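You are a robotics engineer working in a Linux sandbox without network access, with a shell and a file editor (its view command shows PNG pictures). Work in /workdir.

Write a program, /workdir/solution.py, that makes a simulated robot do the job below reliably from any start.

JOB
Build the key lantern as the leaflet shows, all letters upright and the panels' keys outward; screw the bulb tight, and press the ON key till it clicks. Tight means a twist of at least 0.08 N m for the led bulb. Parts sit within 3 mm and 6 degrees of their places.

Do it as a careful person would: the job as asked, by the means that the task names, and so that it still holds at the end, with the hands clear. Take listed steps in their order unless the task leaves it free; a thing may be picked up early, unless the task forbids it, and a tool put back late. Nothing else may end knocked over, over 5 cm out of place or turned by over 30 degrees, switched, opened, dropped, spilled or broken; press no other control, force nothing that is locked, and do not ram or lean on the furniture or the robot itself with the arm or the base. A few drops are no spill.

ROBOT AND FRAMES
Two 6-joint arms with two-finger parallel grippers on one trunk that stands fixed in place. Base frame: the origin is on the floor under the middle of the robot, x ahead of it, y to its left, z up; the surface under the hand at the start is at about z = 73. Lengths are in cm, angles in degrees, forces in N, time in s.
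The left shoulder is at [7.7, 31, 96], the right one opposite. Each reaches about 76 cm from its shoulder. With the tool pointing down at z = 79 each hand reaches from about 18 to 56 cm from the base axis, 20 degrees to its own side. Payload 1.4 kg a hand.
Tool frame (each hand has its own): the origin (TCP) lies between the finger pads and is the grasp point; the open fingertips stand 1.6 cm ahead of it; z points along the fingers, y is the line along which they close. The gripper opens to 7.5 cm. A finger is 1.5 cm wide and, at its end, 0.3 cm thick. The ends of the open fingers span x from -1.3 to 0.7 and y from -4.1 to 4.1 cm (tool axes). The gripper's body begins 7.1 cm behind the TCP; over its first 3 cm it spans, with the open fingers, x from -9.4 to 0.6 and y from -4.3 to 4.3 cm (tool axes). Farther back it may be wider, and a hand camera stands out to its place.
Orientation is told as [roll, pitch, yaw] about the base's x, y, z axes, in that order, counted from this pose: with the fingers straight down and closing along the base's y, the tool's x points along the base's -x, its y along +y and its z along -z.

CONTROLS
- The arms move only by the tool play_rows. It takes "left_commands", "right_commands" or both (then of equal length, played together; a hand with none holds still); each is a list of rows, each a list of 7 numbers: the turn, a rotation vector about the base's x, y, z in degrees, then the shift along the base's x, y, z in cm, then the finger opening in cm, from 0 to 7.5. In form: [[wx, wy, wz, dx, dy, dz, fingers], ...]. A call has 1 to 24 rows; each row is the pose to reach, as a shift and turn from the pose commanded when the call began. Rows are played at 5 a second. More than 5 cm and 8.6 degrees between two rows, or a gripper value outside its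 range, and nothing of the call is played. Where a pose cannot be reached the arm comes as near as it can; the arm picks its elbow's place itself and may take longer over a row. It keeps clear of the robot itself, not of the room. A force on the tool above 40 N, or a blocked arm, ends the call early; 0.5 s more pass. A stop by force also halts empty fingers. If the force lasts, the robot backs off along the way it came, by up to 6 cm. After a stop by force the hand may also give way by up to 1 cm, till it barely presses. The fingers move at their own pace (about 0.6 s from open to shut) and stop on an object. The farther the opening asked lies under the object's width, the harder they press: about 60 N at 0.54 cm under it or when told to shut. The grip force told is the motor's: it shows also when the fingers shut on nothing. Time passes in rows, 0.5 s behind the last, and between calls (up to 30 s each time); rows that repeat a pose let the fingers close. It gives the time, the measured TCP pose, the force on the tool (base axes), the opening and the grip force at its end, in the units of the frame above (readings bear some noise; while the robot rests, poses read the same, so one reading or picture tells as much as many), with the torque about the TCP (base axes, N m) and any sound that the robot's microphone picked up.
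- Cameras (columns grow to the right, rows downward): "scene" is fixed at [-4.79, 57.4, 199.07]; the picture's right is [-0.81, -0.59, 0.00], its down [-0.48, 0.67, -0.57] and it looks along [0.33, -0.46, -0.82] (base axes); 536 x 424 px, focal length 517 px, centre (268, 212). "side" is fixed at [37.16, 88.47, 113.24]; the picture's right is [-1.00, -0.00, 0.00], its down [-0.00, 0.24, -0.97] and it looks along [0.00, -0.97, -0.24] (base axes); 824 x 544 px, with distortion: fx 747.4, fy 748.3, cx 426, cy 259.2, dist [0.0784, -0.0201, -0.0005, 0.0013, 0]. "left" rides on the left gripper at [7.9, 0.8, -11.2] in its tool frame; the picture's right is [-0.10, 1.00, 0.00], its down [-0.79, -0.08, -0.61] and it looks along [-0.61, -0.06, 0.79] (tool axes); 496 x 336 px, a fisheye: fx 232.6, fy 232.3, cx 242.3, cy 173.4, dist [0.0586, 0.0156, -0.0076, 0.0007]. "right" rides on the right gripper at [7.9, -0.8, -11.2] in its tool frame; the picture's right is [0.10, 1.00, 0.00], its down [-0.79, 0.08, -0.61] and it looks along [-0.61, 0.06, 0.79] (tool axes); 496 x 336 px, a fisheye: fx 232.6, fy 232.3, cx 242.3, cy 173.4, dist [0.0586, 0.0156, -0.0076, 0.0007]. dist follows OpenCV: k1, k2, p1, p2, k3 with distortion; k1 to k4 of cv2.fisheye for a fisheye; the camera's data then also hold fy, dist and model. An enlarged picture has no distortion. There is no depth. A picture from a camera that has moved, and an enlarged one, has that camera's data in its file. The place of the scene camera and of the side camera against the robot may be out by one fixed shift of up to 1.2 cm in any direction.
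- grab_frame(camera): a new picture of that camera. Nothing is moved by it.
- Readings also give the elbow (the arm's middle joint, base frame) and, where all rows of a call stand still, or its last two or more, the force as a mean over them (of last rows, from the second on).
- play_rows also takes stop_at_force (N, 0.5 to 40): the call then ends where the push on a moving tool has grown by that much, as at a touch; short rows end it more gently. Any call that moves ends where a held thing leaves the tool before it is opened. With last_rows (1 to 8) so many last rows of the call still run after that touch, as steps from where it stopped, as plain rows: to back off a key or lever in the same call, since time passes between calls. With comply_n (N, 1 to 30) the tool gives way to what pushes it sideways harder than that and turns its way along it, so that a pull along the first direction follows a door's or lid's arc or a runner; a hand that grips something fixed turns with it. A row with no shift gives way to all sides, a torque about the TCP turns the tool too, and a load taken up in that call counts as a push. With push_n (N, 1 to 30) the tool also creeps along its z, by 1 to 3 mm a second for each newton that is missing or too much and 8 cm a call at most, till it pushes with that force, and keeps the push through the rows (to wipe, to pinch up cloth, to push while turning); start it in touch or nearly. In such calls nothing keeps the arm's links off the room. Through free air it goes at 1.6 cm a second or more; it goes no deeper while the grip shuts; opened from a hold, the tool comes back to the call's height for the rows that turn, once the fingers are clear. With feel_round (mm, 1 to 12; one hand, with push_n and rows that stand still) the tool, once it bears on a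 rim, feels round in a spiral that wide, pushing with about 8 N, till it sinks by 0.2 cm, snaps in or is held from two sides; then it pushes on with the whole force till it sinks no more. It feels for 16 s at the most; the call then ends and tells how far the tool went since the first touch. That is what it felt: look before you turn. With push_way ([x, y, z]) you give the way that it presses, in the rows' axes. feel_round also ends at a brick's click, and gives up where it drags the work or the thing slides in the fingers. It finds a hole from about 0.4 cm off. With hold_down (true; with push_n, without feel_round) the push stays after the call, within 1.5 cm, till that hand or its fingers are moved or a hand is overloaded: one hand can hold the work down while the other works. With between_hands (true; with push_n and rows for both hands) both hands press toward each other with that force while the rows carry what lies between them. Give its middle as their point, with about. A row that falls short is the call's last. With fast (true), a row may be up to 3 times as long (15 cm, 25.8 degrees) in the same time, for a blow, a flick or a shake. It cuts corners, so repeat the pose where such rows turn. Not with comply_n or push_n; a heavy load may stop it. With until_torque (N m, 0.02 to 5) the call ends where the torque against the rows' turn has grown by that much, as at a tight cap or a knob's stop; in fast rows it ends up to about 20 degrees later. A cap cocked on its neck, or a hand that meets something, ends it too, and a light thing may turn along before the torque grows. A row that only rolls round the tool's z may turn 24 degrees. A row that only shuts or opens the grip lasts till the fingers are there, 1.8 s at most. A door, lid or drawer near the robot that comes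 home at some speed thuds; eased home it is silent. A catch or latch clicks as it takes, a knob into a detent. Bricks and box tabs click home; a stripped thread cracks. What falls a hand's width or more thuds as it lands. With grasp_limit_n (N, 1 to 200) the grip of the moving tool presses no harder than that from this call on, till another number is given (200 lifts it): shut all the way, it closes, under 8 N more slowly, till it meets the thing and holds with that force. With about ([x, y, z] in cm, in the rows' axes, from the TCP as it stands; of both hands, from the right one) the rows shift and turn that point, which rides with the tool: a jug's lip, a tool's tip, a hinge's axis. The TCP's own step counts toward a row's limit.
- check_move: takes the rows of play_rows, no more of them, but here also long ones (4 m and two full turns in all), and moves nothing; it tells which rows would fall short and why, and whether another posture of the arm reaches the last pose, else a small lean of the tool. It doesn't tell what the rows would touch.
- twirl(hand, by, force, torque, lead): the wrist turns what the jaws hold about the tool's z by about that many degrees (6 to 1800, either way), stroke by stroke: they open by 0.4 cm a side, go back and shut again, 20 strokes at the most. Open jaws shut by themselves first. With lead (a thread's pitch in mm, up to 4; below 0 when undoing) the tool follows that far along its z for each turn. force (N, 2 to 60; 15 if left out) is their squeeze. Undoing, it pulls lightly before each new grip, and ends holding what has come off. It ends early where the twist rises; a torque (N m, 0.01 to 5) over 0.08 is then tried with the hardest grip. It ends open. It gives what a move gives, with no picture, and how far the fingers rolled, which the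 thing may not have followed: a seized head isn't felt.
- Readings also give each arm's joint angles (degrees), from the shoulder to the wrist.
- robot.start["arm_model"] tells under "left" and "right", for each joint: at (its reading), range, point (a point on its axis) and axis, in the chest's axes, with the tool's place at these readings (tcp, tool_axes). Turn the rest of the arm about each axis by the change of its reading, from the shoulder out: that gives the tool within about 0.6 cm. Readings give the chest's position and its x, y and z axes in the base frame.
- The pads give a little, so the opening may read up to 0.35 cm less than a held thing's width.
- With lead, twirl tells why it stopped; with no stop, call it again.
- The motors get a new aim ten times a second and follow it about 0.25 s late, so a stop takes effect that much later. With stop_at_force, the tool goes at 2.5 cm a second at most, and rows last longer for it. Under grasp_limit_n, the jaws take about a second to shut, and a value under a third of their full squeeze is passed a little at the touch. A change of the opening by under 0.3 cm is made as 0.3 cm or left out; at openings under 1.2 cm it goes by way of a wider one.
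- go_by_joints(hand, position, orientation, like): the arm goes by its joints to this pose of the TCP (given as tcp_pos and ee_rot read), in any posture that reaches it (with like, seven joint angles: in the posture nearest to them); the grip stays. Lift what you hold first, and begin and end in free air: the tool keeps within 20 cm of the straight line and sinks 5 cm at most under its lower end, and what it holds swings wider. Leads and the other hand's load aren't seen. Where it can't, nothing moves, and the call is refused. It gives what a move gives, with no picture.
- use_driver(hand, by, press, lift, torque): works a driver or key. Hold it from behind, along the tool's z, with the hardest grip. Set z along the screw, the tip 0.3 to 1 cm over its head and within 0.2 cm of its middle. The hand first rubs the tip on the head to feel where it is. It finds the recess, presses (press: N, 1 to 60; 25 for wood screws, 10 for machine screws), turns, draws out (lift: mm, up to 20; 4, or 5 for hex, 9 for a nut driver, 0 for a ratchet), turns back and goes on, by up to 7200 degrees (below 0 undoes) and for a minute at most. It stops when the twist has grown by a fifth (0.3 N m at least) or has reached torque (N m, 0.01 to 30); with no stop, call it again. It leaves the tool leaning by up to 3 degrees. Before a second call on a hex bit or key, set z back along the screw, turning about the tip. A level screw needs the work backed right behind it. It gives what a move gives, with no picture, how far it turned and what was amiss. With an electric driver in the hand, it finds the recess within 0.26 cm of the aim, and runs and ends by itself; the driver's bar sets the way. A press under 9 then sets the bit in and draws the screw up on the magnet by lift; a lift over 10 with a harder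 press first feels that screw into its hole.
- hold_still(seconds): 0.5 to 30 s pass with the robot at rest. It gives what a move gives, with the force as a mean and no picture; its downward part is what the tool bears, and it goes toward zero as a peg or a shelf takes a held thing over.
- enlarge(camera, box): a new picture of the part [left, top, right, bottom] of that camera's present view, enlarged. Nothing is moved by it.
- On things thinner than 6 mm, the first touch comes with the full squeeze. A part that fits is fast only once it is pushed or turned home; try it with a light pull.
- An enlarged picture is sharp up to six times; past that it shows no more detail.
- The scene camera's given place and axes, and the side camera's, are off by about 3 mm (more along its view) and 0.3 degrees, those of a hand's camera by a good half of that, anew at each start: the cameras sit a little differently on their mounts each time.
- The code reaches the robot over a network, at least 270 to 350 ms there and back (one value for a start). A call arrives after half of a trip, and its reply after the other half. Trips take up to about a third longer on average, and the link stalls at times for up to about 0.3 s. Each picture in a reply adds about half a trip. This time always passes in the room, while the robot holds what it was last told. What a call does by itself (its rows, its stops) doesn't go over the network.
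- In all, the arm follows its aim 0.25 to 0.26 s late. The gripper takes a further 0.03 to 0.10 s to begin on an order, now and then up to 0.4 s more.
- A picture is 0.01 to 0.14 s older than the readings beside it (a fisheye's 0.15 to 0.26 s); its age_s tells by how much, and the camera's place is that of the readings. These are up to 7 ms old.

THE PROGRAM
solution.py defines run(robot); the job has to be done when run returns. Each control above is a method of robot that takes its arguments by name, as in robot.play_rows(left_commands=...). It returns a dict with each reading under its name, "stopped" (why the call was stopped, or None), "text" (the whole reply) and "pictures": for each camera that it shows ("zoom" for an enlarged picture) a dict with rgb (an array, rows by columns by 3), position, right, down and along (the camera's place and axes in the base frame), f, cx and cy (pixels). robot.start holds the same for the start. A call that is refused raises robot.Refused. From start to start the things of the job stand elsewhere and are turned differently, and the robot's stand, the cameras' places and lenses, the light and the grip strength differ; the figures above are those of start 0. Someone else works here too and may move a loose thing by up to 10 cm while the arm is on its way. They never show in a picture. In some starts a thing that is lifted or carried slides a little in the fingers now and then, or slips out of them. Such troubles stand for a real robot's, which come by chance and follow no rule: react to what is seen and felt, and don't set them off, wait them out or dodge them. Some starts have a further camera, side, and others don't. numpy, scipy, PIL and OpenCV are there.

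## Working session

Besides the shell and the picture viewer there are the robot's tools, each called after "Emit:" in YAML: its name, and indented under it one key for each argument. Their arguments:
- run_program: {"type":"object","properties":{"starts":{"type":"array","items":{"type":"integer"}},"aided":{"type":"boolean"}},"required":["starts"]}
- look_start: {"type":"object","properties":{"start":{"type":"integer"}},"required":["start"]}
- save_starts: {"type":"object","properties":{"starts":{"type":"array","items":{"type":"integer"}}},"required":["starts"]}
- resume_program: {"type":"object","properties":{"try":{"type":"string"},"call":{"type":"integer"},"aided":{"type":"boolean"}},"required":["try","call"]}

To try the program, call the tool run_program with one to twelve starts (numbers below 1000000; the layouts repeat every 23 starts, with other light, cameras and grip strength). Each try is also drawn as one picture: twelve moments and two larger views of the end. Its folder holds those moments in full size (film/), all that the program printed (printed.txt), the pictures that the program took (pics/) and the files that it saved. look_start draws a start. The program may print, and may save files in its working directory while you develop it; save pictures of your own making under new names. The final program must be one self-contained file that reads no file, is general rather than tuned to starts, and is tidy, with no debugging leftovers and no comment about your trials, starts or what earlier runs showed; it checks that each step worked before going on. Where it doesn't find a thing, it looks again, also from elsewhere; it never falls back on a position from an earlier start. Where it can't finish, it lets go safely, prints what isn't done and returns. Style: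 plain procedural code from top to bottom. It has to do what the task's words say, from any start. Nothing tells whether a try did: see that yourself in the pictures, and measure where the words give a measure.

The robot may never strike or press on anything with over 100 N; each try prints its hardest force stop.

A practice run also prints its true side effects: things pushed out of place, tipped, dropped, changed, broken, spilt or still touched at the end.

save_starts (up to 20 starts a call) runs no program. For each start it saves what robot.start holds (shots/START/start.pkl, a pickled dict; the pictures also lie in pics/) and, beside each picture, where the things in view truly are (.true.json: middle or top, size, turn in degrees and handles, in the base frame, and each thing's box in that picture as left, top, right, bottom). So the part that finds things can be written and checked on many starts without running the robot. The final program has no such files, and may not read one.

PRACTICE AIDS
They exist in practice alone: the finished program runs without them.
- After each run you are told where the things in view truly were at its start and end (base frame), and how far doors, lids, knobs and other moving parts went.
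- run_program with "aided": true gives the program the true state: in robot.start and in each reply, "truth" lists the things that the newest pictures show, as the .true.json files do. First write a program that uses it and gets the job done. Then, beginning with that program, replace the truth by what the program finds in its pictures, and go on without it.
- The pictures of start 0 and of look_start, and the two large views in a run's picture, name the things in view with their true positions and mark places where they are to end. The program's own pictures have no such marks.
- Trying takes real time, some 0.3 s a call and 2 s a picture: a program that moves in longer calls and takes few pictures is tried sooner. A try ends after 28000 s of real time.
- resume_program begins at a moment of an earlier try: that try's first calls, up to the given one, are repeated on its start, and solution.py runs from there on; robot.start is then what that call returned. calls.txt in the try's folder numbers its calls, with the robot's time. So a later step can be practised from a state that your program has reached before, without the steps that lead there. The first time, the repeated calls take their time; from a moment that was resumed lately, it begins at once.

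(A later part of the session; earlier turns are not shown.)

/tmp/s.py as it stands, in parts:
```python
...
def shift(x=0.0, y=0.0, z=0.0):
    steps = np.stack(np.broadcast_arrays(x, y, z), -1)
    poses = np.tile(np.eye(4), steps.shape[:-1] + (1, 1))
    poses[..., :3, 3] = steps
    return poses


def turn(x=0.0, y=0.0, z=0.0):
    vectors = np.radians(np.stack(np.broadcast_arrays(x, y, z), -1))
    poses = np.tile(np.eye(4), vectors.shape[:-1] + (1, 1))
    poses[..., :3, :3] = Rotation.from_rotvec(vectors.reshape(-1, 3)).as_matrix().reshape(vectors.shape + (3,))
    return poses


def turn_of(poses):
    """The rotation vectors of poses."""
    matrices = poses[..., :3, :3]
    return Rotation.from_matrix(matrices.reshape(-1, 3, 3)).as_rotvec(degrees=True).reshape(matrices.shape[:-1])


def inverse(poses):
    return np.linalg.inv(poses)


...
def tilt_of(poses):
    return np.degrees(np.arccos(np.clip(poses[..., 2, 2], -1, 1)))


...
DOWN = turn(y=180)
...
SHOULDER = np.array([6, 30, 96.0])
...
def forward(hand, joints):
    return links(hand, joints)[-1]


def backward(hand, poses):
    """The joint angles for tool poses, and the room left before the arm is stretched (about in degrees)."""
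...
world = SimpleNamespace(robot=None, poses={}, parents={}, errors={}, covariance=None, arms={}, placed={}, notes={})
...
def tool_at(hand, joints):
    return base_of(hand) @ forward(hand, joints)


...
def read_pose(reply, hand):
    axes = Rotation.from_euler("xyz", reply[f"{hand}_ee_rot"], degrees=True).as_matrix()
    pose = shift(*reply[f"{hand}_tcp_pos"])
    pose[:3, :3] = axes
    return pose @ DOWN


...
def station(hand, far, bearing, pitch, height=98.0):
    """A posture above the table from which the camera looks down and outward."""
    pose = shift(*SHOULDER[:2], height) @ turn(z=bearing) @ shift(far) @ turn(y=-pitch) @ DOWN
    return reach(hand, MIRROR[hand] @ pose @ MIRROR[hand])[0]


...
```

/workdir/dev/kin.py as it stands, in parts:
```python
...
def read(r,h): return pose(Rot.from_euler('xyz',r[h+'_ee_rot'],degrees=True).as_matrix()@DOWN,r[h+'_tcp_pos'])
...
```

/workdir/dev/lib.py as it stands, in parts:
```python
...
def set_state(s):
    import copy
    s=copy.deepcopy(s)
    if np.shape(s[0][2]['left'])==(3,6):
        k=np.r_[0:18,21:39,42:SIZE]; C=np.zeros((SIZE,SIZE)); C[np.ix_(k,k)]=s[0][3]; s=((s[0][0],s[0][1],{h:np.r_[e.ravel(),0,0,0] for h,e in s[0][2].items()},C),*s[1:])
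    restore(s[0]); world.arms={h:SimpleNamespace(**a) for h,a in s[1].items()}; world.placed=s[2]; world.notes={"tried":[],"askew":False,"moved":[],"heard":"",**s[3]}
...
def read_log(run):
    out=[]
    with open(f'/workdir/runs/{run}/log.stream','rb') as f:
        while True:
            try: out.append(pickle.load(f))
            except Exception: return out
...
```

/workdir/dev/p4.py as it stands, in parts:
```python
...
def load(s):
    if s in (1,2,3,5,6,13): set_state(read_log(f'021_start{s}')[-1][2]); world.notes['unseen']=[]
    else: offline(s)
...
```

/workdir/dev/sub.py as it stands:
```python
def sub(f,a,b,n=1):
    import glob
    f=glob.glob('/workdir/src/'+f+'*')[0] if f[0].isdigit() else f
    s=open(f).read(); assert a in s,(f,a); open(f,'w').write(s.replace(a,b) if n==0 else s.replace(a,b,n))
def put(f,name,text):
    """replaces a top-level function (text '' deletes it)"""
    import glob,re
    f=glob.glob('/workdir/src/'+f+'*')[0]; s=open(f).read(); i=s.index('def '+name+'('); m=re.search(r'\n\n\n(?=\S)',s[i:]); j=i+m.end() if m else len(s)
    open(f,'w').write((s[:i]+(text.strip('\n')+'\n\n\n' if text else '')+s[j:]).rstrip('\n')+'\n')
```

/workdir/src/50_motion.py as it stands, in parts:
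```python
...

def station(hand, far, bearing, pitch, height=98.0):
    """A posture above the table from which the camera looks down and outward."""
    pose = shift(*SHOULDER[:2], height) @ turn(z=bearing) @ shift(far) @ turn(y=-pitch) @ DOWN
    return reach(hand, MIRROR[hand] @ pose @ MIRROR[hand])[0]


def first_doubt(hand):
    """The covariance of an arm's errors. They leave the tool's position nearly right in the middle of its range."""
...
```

```bash
cd /workdir/dev; cat > z.py <<'E'
from lib import *
for run in ('051_start7007','051_start7006','051_start7013'):
    print(run)
    for i,e in enumerate(read_log(run)[:48]):
        if e[0].startswith('wide'):
            set_state(e[2]); h=e[0].split()[1]; a=world.arms[h]
            d=forward(h,a.aim)@inverse(forward(h,a.read))
            print(i,h,'read',a.read.round(0),'aim-read',(a.aim-a.read).round(1),'side',a.side,'dp',(forward(h,a.aim)-forward(h,a.read))[:3,3].round(1),'ang',round(norm(turn_of(d)),1))
E
python3 z.py; cd ..; for r in 035_start142 036_start153 036_start155 043_start406; do grep "arm was blocked" runs/$r/texts.txt | sed 's/left_torque[^|]*|//g; s/right_torque[^|]*|//g' | cut -c1-560; done
```

```text
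051_start7007
0 right read [ 30.  -4. 107.  72.  89.   0.] aim-read [ 0.  -0.6  0.7 -0.7  0.3  0.3] side [ 1. -1.  1. -1. -1.  1.] dp [ 0.  -0.  -0.1] ang 0.7
5 right read [ -9.   2. 104.  79.  90.   3.] aim-read [-0.1  0.7 -1.2  0.5  0.3 -0.4] side [-1.  1. -1.  1.  1.  1.] dp [ 0.3 -0.2  0.2] ang 0.4
8 right read [-11.  52.  32.  88.  89.  -1.] aim-read [-0.3 -1.   0.5 -0.5 -0.5 -0.4] side [-1.  1. -1.  1. -1. -1.] dp [ 0.1 -0.2  0.6] ang 1.2
12 right read [ 27.   4. 101.  80.  89.  -4.] aim-read [ 0.2 -1.   0.7  0.4  0.5  0.5] side [ 1. -1.  1.  1.  1.  1.] dp [-0.5 -0.3  0.2] ang 0.6
14 right read [ -9.   2. 103.  79.  90.   2.] aim-read [-0.  -0.7  0.5 -0.4  0.4  0.5] side [-1. -1.  1. -1.  1.  1.] dp [-0.1 -0.1  0. ] ang 0.9
15 right read [-11.  53.  30.  88.  89.   2.] aim-read [-0.3 -1.3  0.8 -0.7 -0.3  0.7] side [-1.  1. -1.  1. -1.  1.] dp [ 0.  -0.1  0.7] ang 1.5
19 right read [ 27.   3. 101.  80.  88.  -2.] aim-read [-0.4 -0.7  0.7  0.5 -0.4  0.5] side [-1. -1.  1.  1. -1.  1.] dp [-0.5 -0.2  0.1] ang 1.1
21 right read [ -8.   2. 103.  79.  90.   3.] aim-read [-0.2 -0.8  0.7 -0.5  0.1  0.2] side [-1. -1.  1. -1.  1.  1.] dp [-0.1 -0.1 -0. ] ang 0.7
28 right read [-11.  53.  31.  88.  89.   2.] aim-read [-0.3 -1.7  1.2 -0.9 -0.4 -0.3] side [-1.  1. -1.  1. -1. -1.] dp [ 0.  -0.2  0.8] ang 1.4
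36 right read [ 27.   4. 101.  80.  88.  -1.] aim-read [-0.4 -0.8  0.9  0.3 -0.5  0.3] side [-1. -1.  1.  1. -1.  1.] dp [-0.5 -0.2  0. ] ang 1.0
38 right read [ -7.   1. 103.  79.  90.   4.] aim-read [-0.4 -0.8  0.8 -0.5  0.1  0.4] side [-1. -1.  1. -1.  1.  1.] dp [-0.2 -0.1 -0. ] ang 0.9
43 right read [-11.  53.  30.  90.  89.   2.] aim-read [-0.4 -2.7  3.1 -2.1 -0.6 -0.6] side [-1.  1. -1.  1. -1. -1.] dp [-0.  -0.2  0.8] ang 1.8
051_start7006
0 right read [ 30.  -3. 107.  71.  89.   0.] aim-read [ 0.   0.6 -1.  -0.3 -0.   0.4] side [ 1.  1. -1. -1. -1.  1.] dp [0.5 0.3 0.2] ang 0.8
4 right read [ -9.  -1. 106.  76.  91.   2.] aim-read [-0.1  0.7 -1.3  0.3  0.4 -0.3] side [-1.  1. -1.  1.  1.  1.] dp [ 0.4 -0.2  0.2] ang 0.5
5 right read [-11.  42.  46.  84.  91.   0.] aim-read [-0.5  1.3  0.1  0.7  0.  -0.6] side [-1.  1. -1.  1.  1. -1.] dp [-0.4 -0.4 -1. ] ang 2.2
7 right read [32. 55. 25. 88. 90. -2.] aim-read [-0.2 -1.3  0.6 -0.6 -0.2 -0.4] side [ 1.  1. -1.  1. -1. -1.] dp [ 0.1 -0.1  0.8] ang 1.3
8 left read [ 30.  -3. 108.  73.  90.   1.] aim-read [ 0.5  0.8 -0.8  0.1  0.4 -0. ] side [1. 1. 1. 1. 1. 1.] dp [ 0.2 -0.2  0. ] ang 0.6
12 left read [-13.  -7. 111.  70.  88.  -1.] aim-read [ 0.1 -0.9  0.9 -0.7 -0.4  0.1] side [-1. -1.  1. -1. -1. -1.] dp [-0.1 -0.2 -0. ] ang 0.9
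13 left read [-13.  34.  60.  72.  89.   1.] aim-read [-0.3  1.  -1.1  0.7  0.5  0.5] side [-1.  1. -1.  1.  1.  1.] dp [ 0.1  0.4 -0.2] ang 1.1
14 left read [32. 39. 50. 75. 89.  2.] aim-read [-0.3  1.6 -1.1  0.3  0.3  0.1] side [ 1.  1. -1.  1.  1.  1.] dp [ 0.4  0.1 -0.7] ang 1.0
16 right read [ 30.   0. 105.  76.  90.  -3.] aim-read [ 0.2  0.8 -1.2  0.6 -0.5 -0. ] side [ 1.  1. -1.  1. -1. -1.] dp [0.1 0.3 0.2] ang 0.6
18 right read [ -9.  -3. 108.  74.  91.   1.] aim-read [-0.1 -0.8  0.4 -0.3  0.3  0.3] side [-1. -1.  1. -1.  1.  1.] dp [-0.1 -0.1  0.1] ang 1.0
19 right read [-11.  40.  50.  82.  91.  -1.] aim-read [-0.7  1.4 -0.7  0.6 -0.6 -0.7] side [-1.  1. -1.  1. -1. -1.] dp [-0.1 -0.4 -0.7] ang 1.4
20 right read [32. 51. 31. 88. 90. -2.] aim-read [-0.2  0.2 -0.2 -0.3 -0.  -0.1] side [ 1.  1. -1.  1. -1. -1.] dp [ 0.2 -0.  -0.1] ang 0.3
051_start7013
0 right read [ 30.  -3. 107.  72.  89.   0.] aim-read [ 0.1  0.5 -0.8 -0.4 -0.2  0.7] side [ 1.  1. -1. -1. -1.  1.] dp [0.4 0.4 0.1] ang 0.9
3 right read [-10.  -4. 107.  75.  91.  -1.] aim-read [ 0.2 -0.3 -1.3  0.4  0.4 -0.2] side [-1. -1. -1.  1.  1. -1.] dp [ 0.3 -0.1  0.6] ang 1.3
5 right read [-11.  39.  52.  80.  91.  -1.] aim-read [-0.4  1.1 -1.   0.7  0.7 -0.6] side [-1.  1. -1.  1.  1. -1.] dp [-0.  -0.6 -0.3] ang 1.0
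6 right read [33. 51. 29. 87. 90. -3.] aim-read [-0.2 -0.2  2.6 -0.6  0.1 -0.3] side [ 1.  1. -1.  1. -1. -1.] dp [-0.2 -0.4 -0.9] ang 1.9
10 left read [ 31.  -3. 108.  73.  90.  -1.] aim-read [-0.2  0.8  0.2  0.3  0.4  0. ] side [ 1.  1.  1.  1.  1. -1.] dp [-0.1  0.3 -0.4] ang 1.4
11 left read [-12.  -5. 110.  73.  90.   3.] aim-read [ 0.2 -0.9  0.5  0.5 -0.4  0.6] side [-1. -1.  1.  1. -1.  1.] dp [-0.4 -0.3  0.2] ang 0.6
12 left read [-12.  38.  55.  78.  91.   4.] aim-read [-0.3  0.7 -1.   0.9  0.4  0.3] side [-1.  1. -1.  1.  1.  1.] dp [-0.1  0.3 -0. ] ang 0.9
13 left read [32. 43. 45. 80. 90.  3.] aim-read [-0.3  1.3 -1.   0.4 -0.  -0.5] side [ 1.  1. -1.  1. -1. -1.] dp [ 0.3  0.1 -0.5] ang 0.7
15 right read [ 30.  -1. 106.  75.  90.  -3.] aim-read [ 0.2  0.6 -0.9  0.4 -0.2  0.3] side [ 1.  1. -1.  1. -1. -1.] dp [0.1 0.3 0.1] ang 0.3
621 play_rows {} [10] t: 1226.6 | left_tcp_pos: [21.42, 48.95, 99.34] | left_ee_rot: [-1.8, -10.8, 52.0] | left_force: [-0.4, 0.0, -0.6] |  left_gripper_width: 0.34 | left_grip_force: 55.4 | right_tcp_pos: [15.18, -52.61, 92.42] | right_ee_rot: [-22.9, -8.3, -22.5] | right_force: [-1.3, 1.1, -1.0] |  right_gripper_width: 7.5 | right_grip_force: 0.1 | right joints allow a turn about the tool's z of: [160.0, -90.0] | stops so far: 1 | stopped in row 10 (right hand): the arm was blocked; the commanded pose is now the measured one
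15 play_rows {} [20] t: 25.8 | left_tcp_pos: [21.39, 48.32, 100.04] | left_ee_rot: [-0.4, -12.6, 50.7] | left_force: [-0.2, 0.3, 0.3] |  left_gripper_width: 7.5 | left_grip_force: 0.0 | right_tcp_pos: [22.08, -44.61, 98.76] | right_ee_rot: [-0.5, -1.8, -49.7] | right_force: [-1.9, 0.8, -1.0] |  right_gripper_width: 7.5 | right_grip_force: 0.2 | right joints allow a turn about the tool's z of: [120.0, -130.0] | stops so far: 1 | stopped in row 20 (right hand): the arm was blocked; the commanded pose is now the measured one
146 go_by_joints {'hand': 'left', 'position': [29.721780881177605, 20.41823085521638, 79.42440054076177], 'orientation': [1.8222130428274705, -25.79741520827331, -12.21538717941892]} [] t: 275.1 | left_tcp_pos: [29.65, 20.34, 79.45] | left_ee_rot: [1.6, -25.7, -12.4] | left_force: [0.9, -0.1, 4.3] |  left_gripper_width: 5.28 | left_grip_force: 0.0 | right_tcp_pos: [20.32, -50.06, 100.39] | right_ee_rot: [0.9, -16.5, -48.5] | right_force: [0.6, -0.1, 0.1] |  right_gripper_width: 2.6 | right_grip_force: 0.1 | stops so far: 1 | stopped (left hand): the arm 
155 go_by_joints {'hand': 'left', 'position': [29.71102269104984, 19.816174477831094, 79.25406084903796], 'orientation': [-0.41091404687914007, -25.493938400734436, -12.690032716299593]} [] t: 291.5 | left_tcp_pos: [29.65, 19.71, 79.28] | left_ee_rot: [-0.7, -25.4, -13.0] | left_force: [1.2, 0.2, 4.2] |  left_gripper_width: 5.28 | left_grip_force: 0.1 | right_tcp_pos: [20.33, -50.06, 100.39] | right_ee_rot: [0.9, -16.5, -48.5] | right_force: [-0.2, -0.2, -0.5] |  right_gripper_width: 2.6 | right_grip_force: 0.0 | stops so far: 2 | stopped (left hand): th
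529 play_rows {} [18] t: 1032.0 | left_tcp_pos: [20.4, 48.71, 100.05] | left_ee_rot: [2.2, -13.1, 51.7] | left_force: [0.6, -0.1, -0.2] | left_mean force: [1.43, 0.96, 0.79] |  left_gripper_width: 0.0 | left_grip_force: 37.3 | right_tcp_pos: [55.55, -28.67, 94.4] | right_ee_rot: [1.6, -13.4, 1.2] | right_force: [1.0, 0.7, 0.1] | right_mean force: [0.2, -0.29, -0.68] |  right_gripper_width: 0.0 | right_grip_force: 41.2 | right joints allow a turn about the tool's z of: [120.0, -120.0] | stops so far: 1 | stopped in row 18 (right hand): the arm was blocked
```

```bash
cd /workdir/dev; cat > z.py <<'E'
from lib import *
for run in ('051_start7007','043_start406','036_start153','035_start142'):
    print(run)
    for i,e in enumerate(read_log(run)):
        if e[0].startswith('TROUBLE') and 'blocked' in e[3]:
            set_state(e[2]); h='right'; a=world.arms[h]
            print(i,h,'read',a.read.round(1),'lag',a.lag.round(1).tolist(),'err',world.errors[h][:6].round(1),world.errors[h][18:].round(1), 'stretch',backward(h,forward(h,a.read))[1].round(1))
for far,b,p in STATIONS:
    pose = shift(*SHOULDER[:2], 98) @ turn(z=b) @ shift(far) @ turn(y=-p) @ DOWN
    print(backward('left',pose))
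import re
for run,n,P,R in (('15',0,[48.0, -4.05, 95.15],[1.8, -14.0, 35.5]),('30',0,[48.5, -3.63, 95.35],[2.4, -15.5, 32.2]),('58',0,[45.62, -13.82, 96.46],[-19.4, 1.1, 69.4]),('83',0,[42.35, -13.88, 98.98],[-8.4, -3.0, 60.8]),('142',0,[15.18, -52.61, 92.42],[-22.9, -8.3, -22.5]),('153',0,[22.08, -44.61, 98.76],[-0.5, -1.8, -49.7]),('406',0,[55.55, -28.67, 94.4],[1.6, -13.4, 1.2])):
    print(run,backward('right',read_pose({'right_tcp_pos':P,'right_ee_rot':R},'right')))
E
python3 z.py; python3 - <<'E'
import pickle
s=pickle.load(open('/workdir/shots/0/start.pkl','rb'))
print([ (j['at'],j['range']) for j in s['arm_model']['right']['joints']] if 'joints' in s['arm_model']['right'] else s['arm_model']['right'])
E
```

```text
051_start7007
9 right read [31.2 59.8 16.7 86.6 87.2 -4.2] lag [[0.4, 1.2, 0.8, 0.8, 0.7, 0.8], [-0.4, -1.2, -0.8, -0.8, -0.7, -0.8]] err [ 0.1 -0.3 -0.4 -7.   1.3  1.9] [-3.3 -0.4 -0.1] stretch 0.1
16 right read [31.  58.2 17.3 84.6 87.2 -1.1] lag [[0.4, 1.2, 0.8, 0.8, 0.7, 0.8], [-0.4, -1.2, -0.8, -0.8, -0.7, -0.8]] err [ 0.   0.5 -0.5 -7.7  1.  -0.7] [-3.6 -0.5  0.2] stretch 0.1
33 right read [31.2 60.3 17.8 85.8 87.4 -1.1] lag [[0.4, 1.2, 0.8, 0.8, 0.7, 0.8], [-0.4, -1.2, -0.8, -0.8, -0.7, -0.8]] err [ 0.4  0.8 -0.4 -8.1  1.1 -0.5] [-3.7 -0.9  0.4] stretch 0.2
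34 right read [ 31.9  31.7  71.4  66.9 106.  -39.2] lag [[0.4, 1.2, 0.8, 0.8, 0.7, 0.8], [-0.4, -1.2, -0.8, -0.8, -0.7, -0.8]] err [ 0.4  0.8 -0.4 -8.1  1.1 -0.5] [-3.7 -0.9  0.4] stretch 38.3
48 right read [31.  61.  18.9 85.  87.3 -1.5] lag [[0.4, 1.2, 0.8, 0.8, 0.7, 0.8], [-0.4, -1.2, -0.8, -0.8, -0.7, -0.8]] err [ 0.6  0.4 -0.4 -7.8  1.2 -0.2] [-3.5 -1.   0.3] stretch 0.3
49 right read [ 29.6  30.9  63.7  79.7  95.6 -31.4] lag [[0.4, 1.2, 0.8, 0.8, 0.7, 0.8], [-0.4, -1.2, -0.8, -0.8, -0.7, -0.8]] err [ 0.6  0.4 -0.4 -7.8  1.2 -0.2] [-3.5 -1.   0.3] stretch 29.0
043_start406
280 right read [ 0.9 63.6 17.3 87.9 88.4 -0.2] lag [[0.4, 0.9, 1.0, 0.6, 0.8, 0.7], [-0.4, -1.6, -0.5, -1.0, -0.7, -0.6]] err [-0.3 -0.5  0.6 -8.9  1.1 -0.3] [-3.4  0.2  0.6] stretch 0.1
036_start153
035_start142
356 right read [-52.  -14.4 134.4  43.  105.7 -30.3] lag [[0.7, 1.0, 0.9, 1.5, 1.2, 1.4], [-0.2, -1.7, -1.2, -0.9, -0.4, -0.3]] err [-0.3  0.2  0.1 -5.5 -1.3 -3.3] [-2.2 -0.3  0.4] stretch 156.3
(array([ 30.  ,  -3.28, 107.22,  72.06,  90.  ,  -0.  ]), np.float64(97.3692442781908))
(array([-10.  ,  -5.46, 109.22,  72.23,  90.  ,  -0.  ]), np.float64(101.34126904116502))
(array([-12.  ,  36.25,  55.78,  75.97,  90.  ,  -0.  ]), np.float64(20.576739603797463))
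(array([32.  , 44.  , 42.73, 79.27, 90.  , -0.  ]), np.float64(9.83733328404628))
15 (array([31.13, 60.21, 19.17, 86.79, 87.15, -4.25]), np.float64(0.3448277285626773))
30 (array([31.02, 61.1 , 17.03, 86.42, 87.28, -1.14]), np.float64(0.1263147865741132))
58 (array([ 31.96,  31.77,  70.01,  66.97, 105.95, -39.21]), np.float64(36.55085068465242))
83 (array([ 29.56,  30.99,  62.83,  79.25,  95.63, -31.36]), np.float64(27.94846690381823))
142 (array([-52.  , -14.56, 132.84,  43.08, 105.86, -30.43]), np.float64(152.60961501694723))
153 (array([-43.06,  -4.02, 106.46,  75.83,  90.7 ,   6.64]), np.float64(95.88173520504945))
406 (array([ 1.  , 61.68, 18.07, 86.86, 88.35, -0.19]), np.float64(0.21926482271703662))
{'at': [-38.8, 23.19, 0.0, 81.21, 74.89, 90.17, -38.19], 'range': [[-148.0, 173.0], [-88.0, 118.0], [0.0, 0.0], [2.0, 175.0], [-88.0, 88.0], [2.0, 178.0], [-118.0, 118.0]], 'point': [[6.0, -30.0, -4.09], [7.56, -31.25, 0.0], [7.56, -31.25, 0.0], [15.66, -37.77, 24.27], [35.32, -53.57, 23.98], [38.47, -56.1, 16.63], [35.42, -53.66, 13.05]], 'axis': [[0.0, 0.0, 1.0], [0.6266, 0.7794, 0.0], [0.0, 0.0, 0.0], [0.6266, 0.7794, 0.0], [0.6266, 0.7794, 0.0], [-0.7793, 0.6265, -0.0123], [0.0077, -0.0101, -0.9999]], 'slides': [False, False, False, False, False, False, False], 'tcp': [31.12, -53.75, -0.08], 'tool_axes': [[-0.9999, 0.0106, -0.0078], [0.0107, 0.9999, -0.01], [0.0077, -0.0101, -0.9999]]}
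```

```bash
cd /workdir/dev; cat > /tmp/e.py <<'E'
from sub import *
put('50','station','''def station(hand, far, bearing, pitch, height=98.0):
    """A posture above the table, short of stretching the arm, from which the camera looks down and outward."""
    pose = shift(*SHOULDER[:2], height) @ turn(z=bearing) @ shift(far) @ turn(y=-pitch) @ DOWN
    read = backward("left", pose)[0]
    spare = max(40 - read[2], 0) * np.array([0, -0.6, 1, -0.4, 0, 0])
    return np.minimum(read + spare, HIGHEST - 6) + world.errors[hand][:6]
''')
E
PYTHONPATH=. python3 /tmp/e.py; cat > z.py <<'E'
from lib import *
L=read_log('051_start7007'); set_state(L[48][2])
for h in HANDS:
  for s in [*STATIONS,(50,-32,14),(54,0,12),(24,50,12,100)]:
    j=station(h,*s); print(h,s,(j-world.errors[h][:6]).round(0),tool_at(h,j)[:3,3].round(1),round(tilt_of(tool_at(h,j)@DOWN)))
E
python3 z.py; grep -n "station(" ../src/*; sed -n 88,135p ../runs/051_start7008/log.txt | cut -c1-150
```

```text
left [ 23 -30   4] [ 30.  -3. 107.  72.  90.   0.] [25.9 18.5 98. ] 4
left [22 10  4] [-10.  -5. 109.  72.  90.  -0.] [27.7 33.8 98. ] 4
left [43 12 12] [-12.  36.  56.  76.  90.  -0.] [48.1 38.9 98. ] 12
left [ 46 -32  14] [32. 44. 43. 79. 90.  0.] [45.   5.6 98. ] 14
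left (50, -32, 14) [32. 45. 40. 81. 90.  0.] [45.   5.7 98.6] 14
left (54, 0, 12) [ 0. 47. 40. 81. 90.  0.] [52.2 30.  96.9] 12
left (24, 50, 12, 100) [-50.  -8. 107.  69.  90.  -0.] [ 21.4  48.4 100. ] 12
right [ 23 -30   4] [ 30.  -3. 107.  72.  90.   0.] [ 25.5 -17.9  98.1] 12
right [22 10  4] [-10.  -5. 109.  72.  90.  -0.] [ 27.6 -35.6  98.1] 12
right [43 12 12] [-12.  36.  56.  76.  90.  -0.] [ 47.9 -40.6  98.5] 20
right [ 46 -32  14] [32. 44. 43. 79. 90.  0.] [44.3 -4.7 98.6] 22
right (50, -32, 14) [32. 45. 40. 81. 90.  0.] [44.3 -4.8 99.2] 22
right (54, 0, 12) [ 0. 47. 40. 81. 90.  0.] [ 52.  -30.9  97.3] 20
right (24, 50, 12, 100) [-50.  -8. 107.  69.  90.  -0.] [ 20.1 -52.1 100.6] 20
../src/50_motion.py:323:def station(hand, far, bearing, pitch, height=98.0):
../src/50_motion.py:333:    joints = station(hand, 40, -10, 0, 80)
../src/70_finding.py:233:    goal = station(hand, 24, 50, 12, 100)
../src/70_finding.py:288:                travel(hand, station(hand, far, bearing, pitch), 7.5 * (attempt % 3 < 2))
 87 c168 t=338 identify post 2 [ 0.7  19.44  0.  ]
 88 c170 t=343 refit post 2 [ 0.69  4.    2.56 12.85  5.16]
 89 c170 t=343 plan keycap ('right', 171, 71, 18)
 90 c174 t=353 refit keycap [  0.04  12.    -9.27 -10.34  -8.17]
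 91 c174 t=353 letters keycap [ -9.27 180.  ]
 92 c174 t=353 TROUBLE keycap the keycap is not as it was
 93 c177 t=364 identify plinth [ 0.81 68.43  0.  ]
 94 c181 t=375 identify keycap [0.54 2.12 0.  ]
 95 c183 t=380 identify keycap [0.61 3.55 0.  ]
 96 c185 t=380 identify keycap [0.85 8.08 1.  ]
 97 c187 t=390 identify keycap [0.71 5.26 1.  ]
 98 c187 t=390 plan keycap ('right', 109, 13, 5)
 99 c190 t=405 round roof [ 1.    0.75 26.43]
100 c191 t=405 refit keycap [0.71 1.   5.16 4.56 4.24]
101 c191 t=405 letters keycap [ 0.01 90.2 ]
102 c193 t=408 refit keycap [0.68 1.   4.68 4.22 3.7 ]
103 c193 t=408 letters keycap [  0.01 179.74]
104 c195 t=412 closed keycap [ 1.7   0.09  0.15 -0.13 -0.28 -0.13 -0.28]
105 c197 t=413 refit keycap [0.8  1.   3.74 3.19 1.08]
106 c197 t=413 onward keycap inf
107 c197 t=413 stopover keycap [ 35.96 -12.69  73.85 139.19]
108 c200 t=425 round plinth [ 0.6   0.85 37.44]
109 c200 t=425 round frame [ 0.61  0.71 19.88]
110 c200 t=425 round post 2 [  0.88   0.32 -10.19]
111 c200 t=425 TROUBLE keycap the post 2 has been moved
112 c203 t=437 round roof [ 0.98  0.75 25.85]
113 c204 t=437 refit keycap [0.84 1.   4.22 3.41 2.91]
114 c211 t=448 identify keycap [0.73 6.69 1.  ]
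115 c213 t=457 identify post 2 [ 0.54 10.3   0.  ]
116 c215 t=461 identify post 2 [ 0.86 32.63  0.  ]
117 c218 t=466 refit post 2 [ 0.86  4.   19.99 23.12 21.95]
118 c221 t=477 identify plinth [ 0.75 50.24  0.  ]
119 c224 t=487 identify keycap [0.73 6.49 1.  ]
120 c224 t=487 plan keycap ('right', 123, 15, 12)
121 c227 t=498 round roof [ 1.    0.72 26.3 ]
122 c228 t=498 refit keycap [0.74 1.   5.65 4.85 4.7 ]
123 c228 t=498 letters keycap [ 0.05 89.76]
124 c230 t=500 refit keycap [0.73 1.   5.51 4.92 4.56]
125 c230 t=500 letters keycap [  0.   179.48]
126 c234 t=507 closed keycap [ 1.7   0.36 -0.15  0.25  0.54  0.52  0.03]
127 c236 t=509 refit keycap [0.88 1.   3.93 3.27 2.91]
128 c236 t=509 onward keycap inf
129 c236 t=509 stopover keycap [ 42.94 -43.3   74.75  97.65]
130 c238 t=513 round post board [ 0.5   0.85 75.36]
131 c238 t=513 round roof [ 0.79  0.64 10.69]
132 c238 t=513 round post 1 [ 0.58  0.88 25.24]
133 c239 t=513 refit keycap [0.83 1.   3.51 2.63 1.09]
134 c246 t=525 identify keycap [0.8  6.08 1.  ]
```

```bash
cd /workdir/dev; cat > z.py <<'E'
from lib import *
L=read_log('051_start7007'); set_state(L[48][2]); world.errors['left']=np.zeros(21)
print(station('left',40,-10,0,80), backward('left',shift(*SHOULDER[:2], 80) @ turn(z=-10) @ shift(40) @ DOWN))
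E
python3 z.py; cd ..; python3 dev/build.py /tmp/s.py
```

```text
[10.   46.84 80.36 52.81 90.    0.  ] (array([10.  , 46.84, 80.36, 52.81, 90.  ,  0.  ]), np.float64(50.821843281522035))
undefined set() lines 2517 long 0
```

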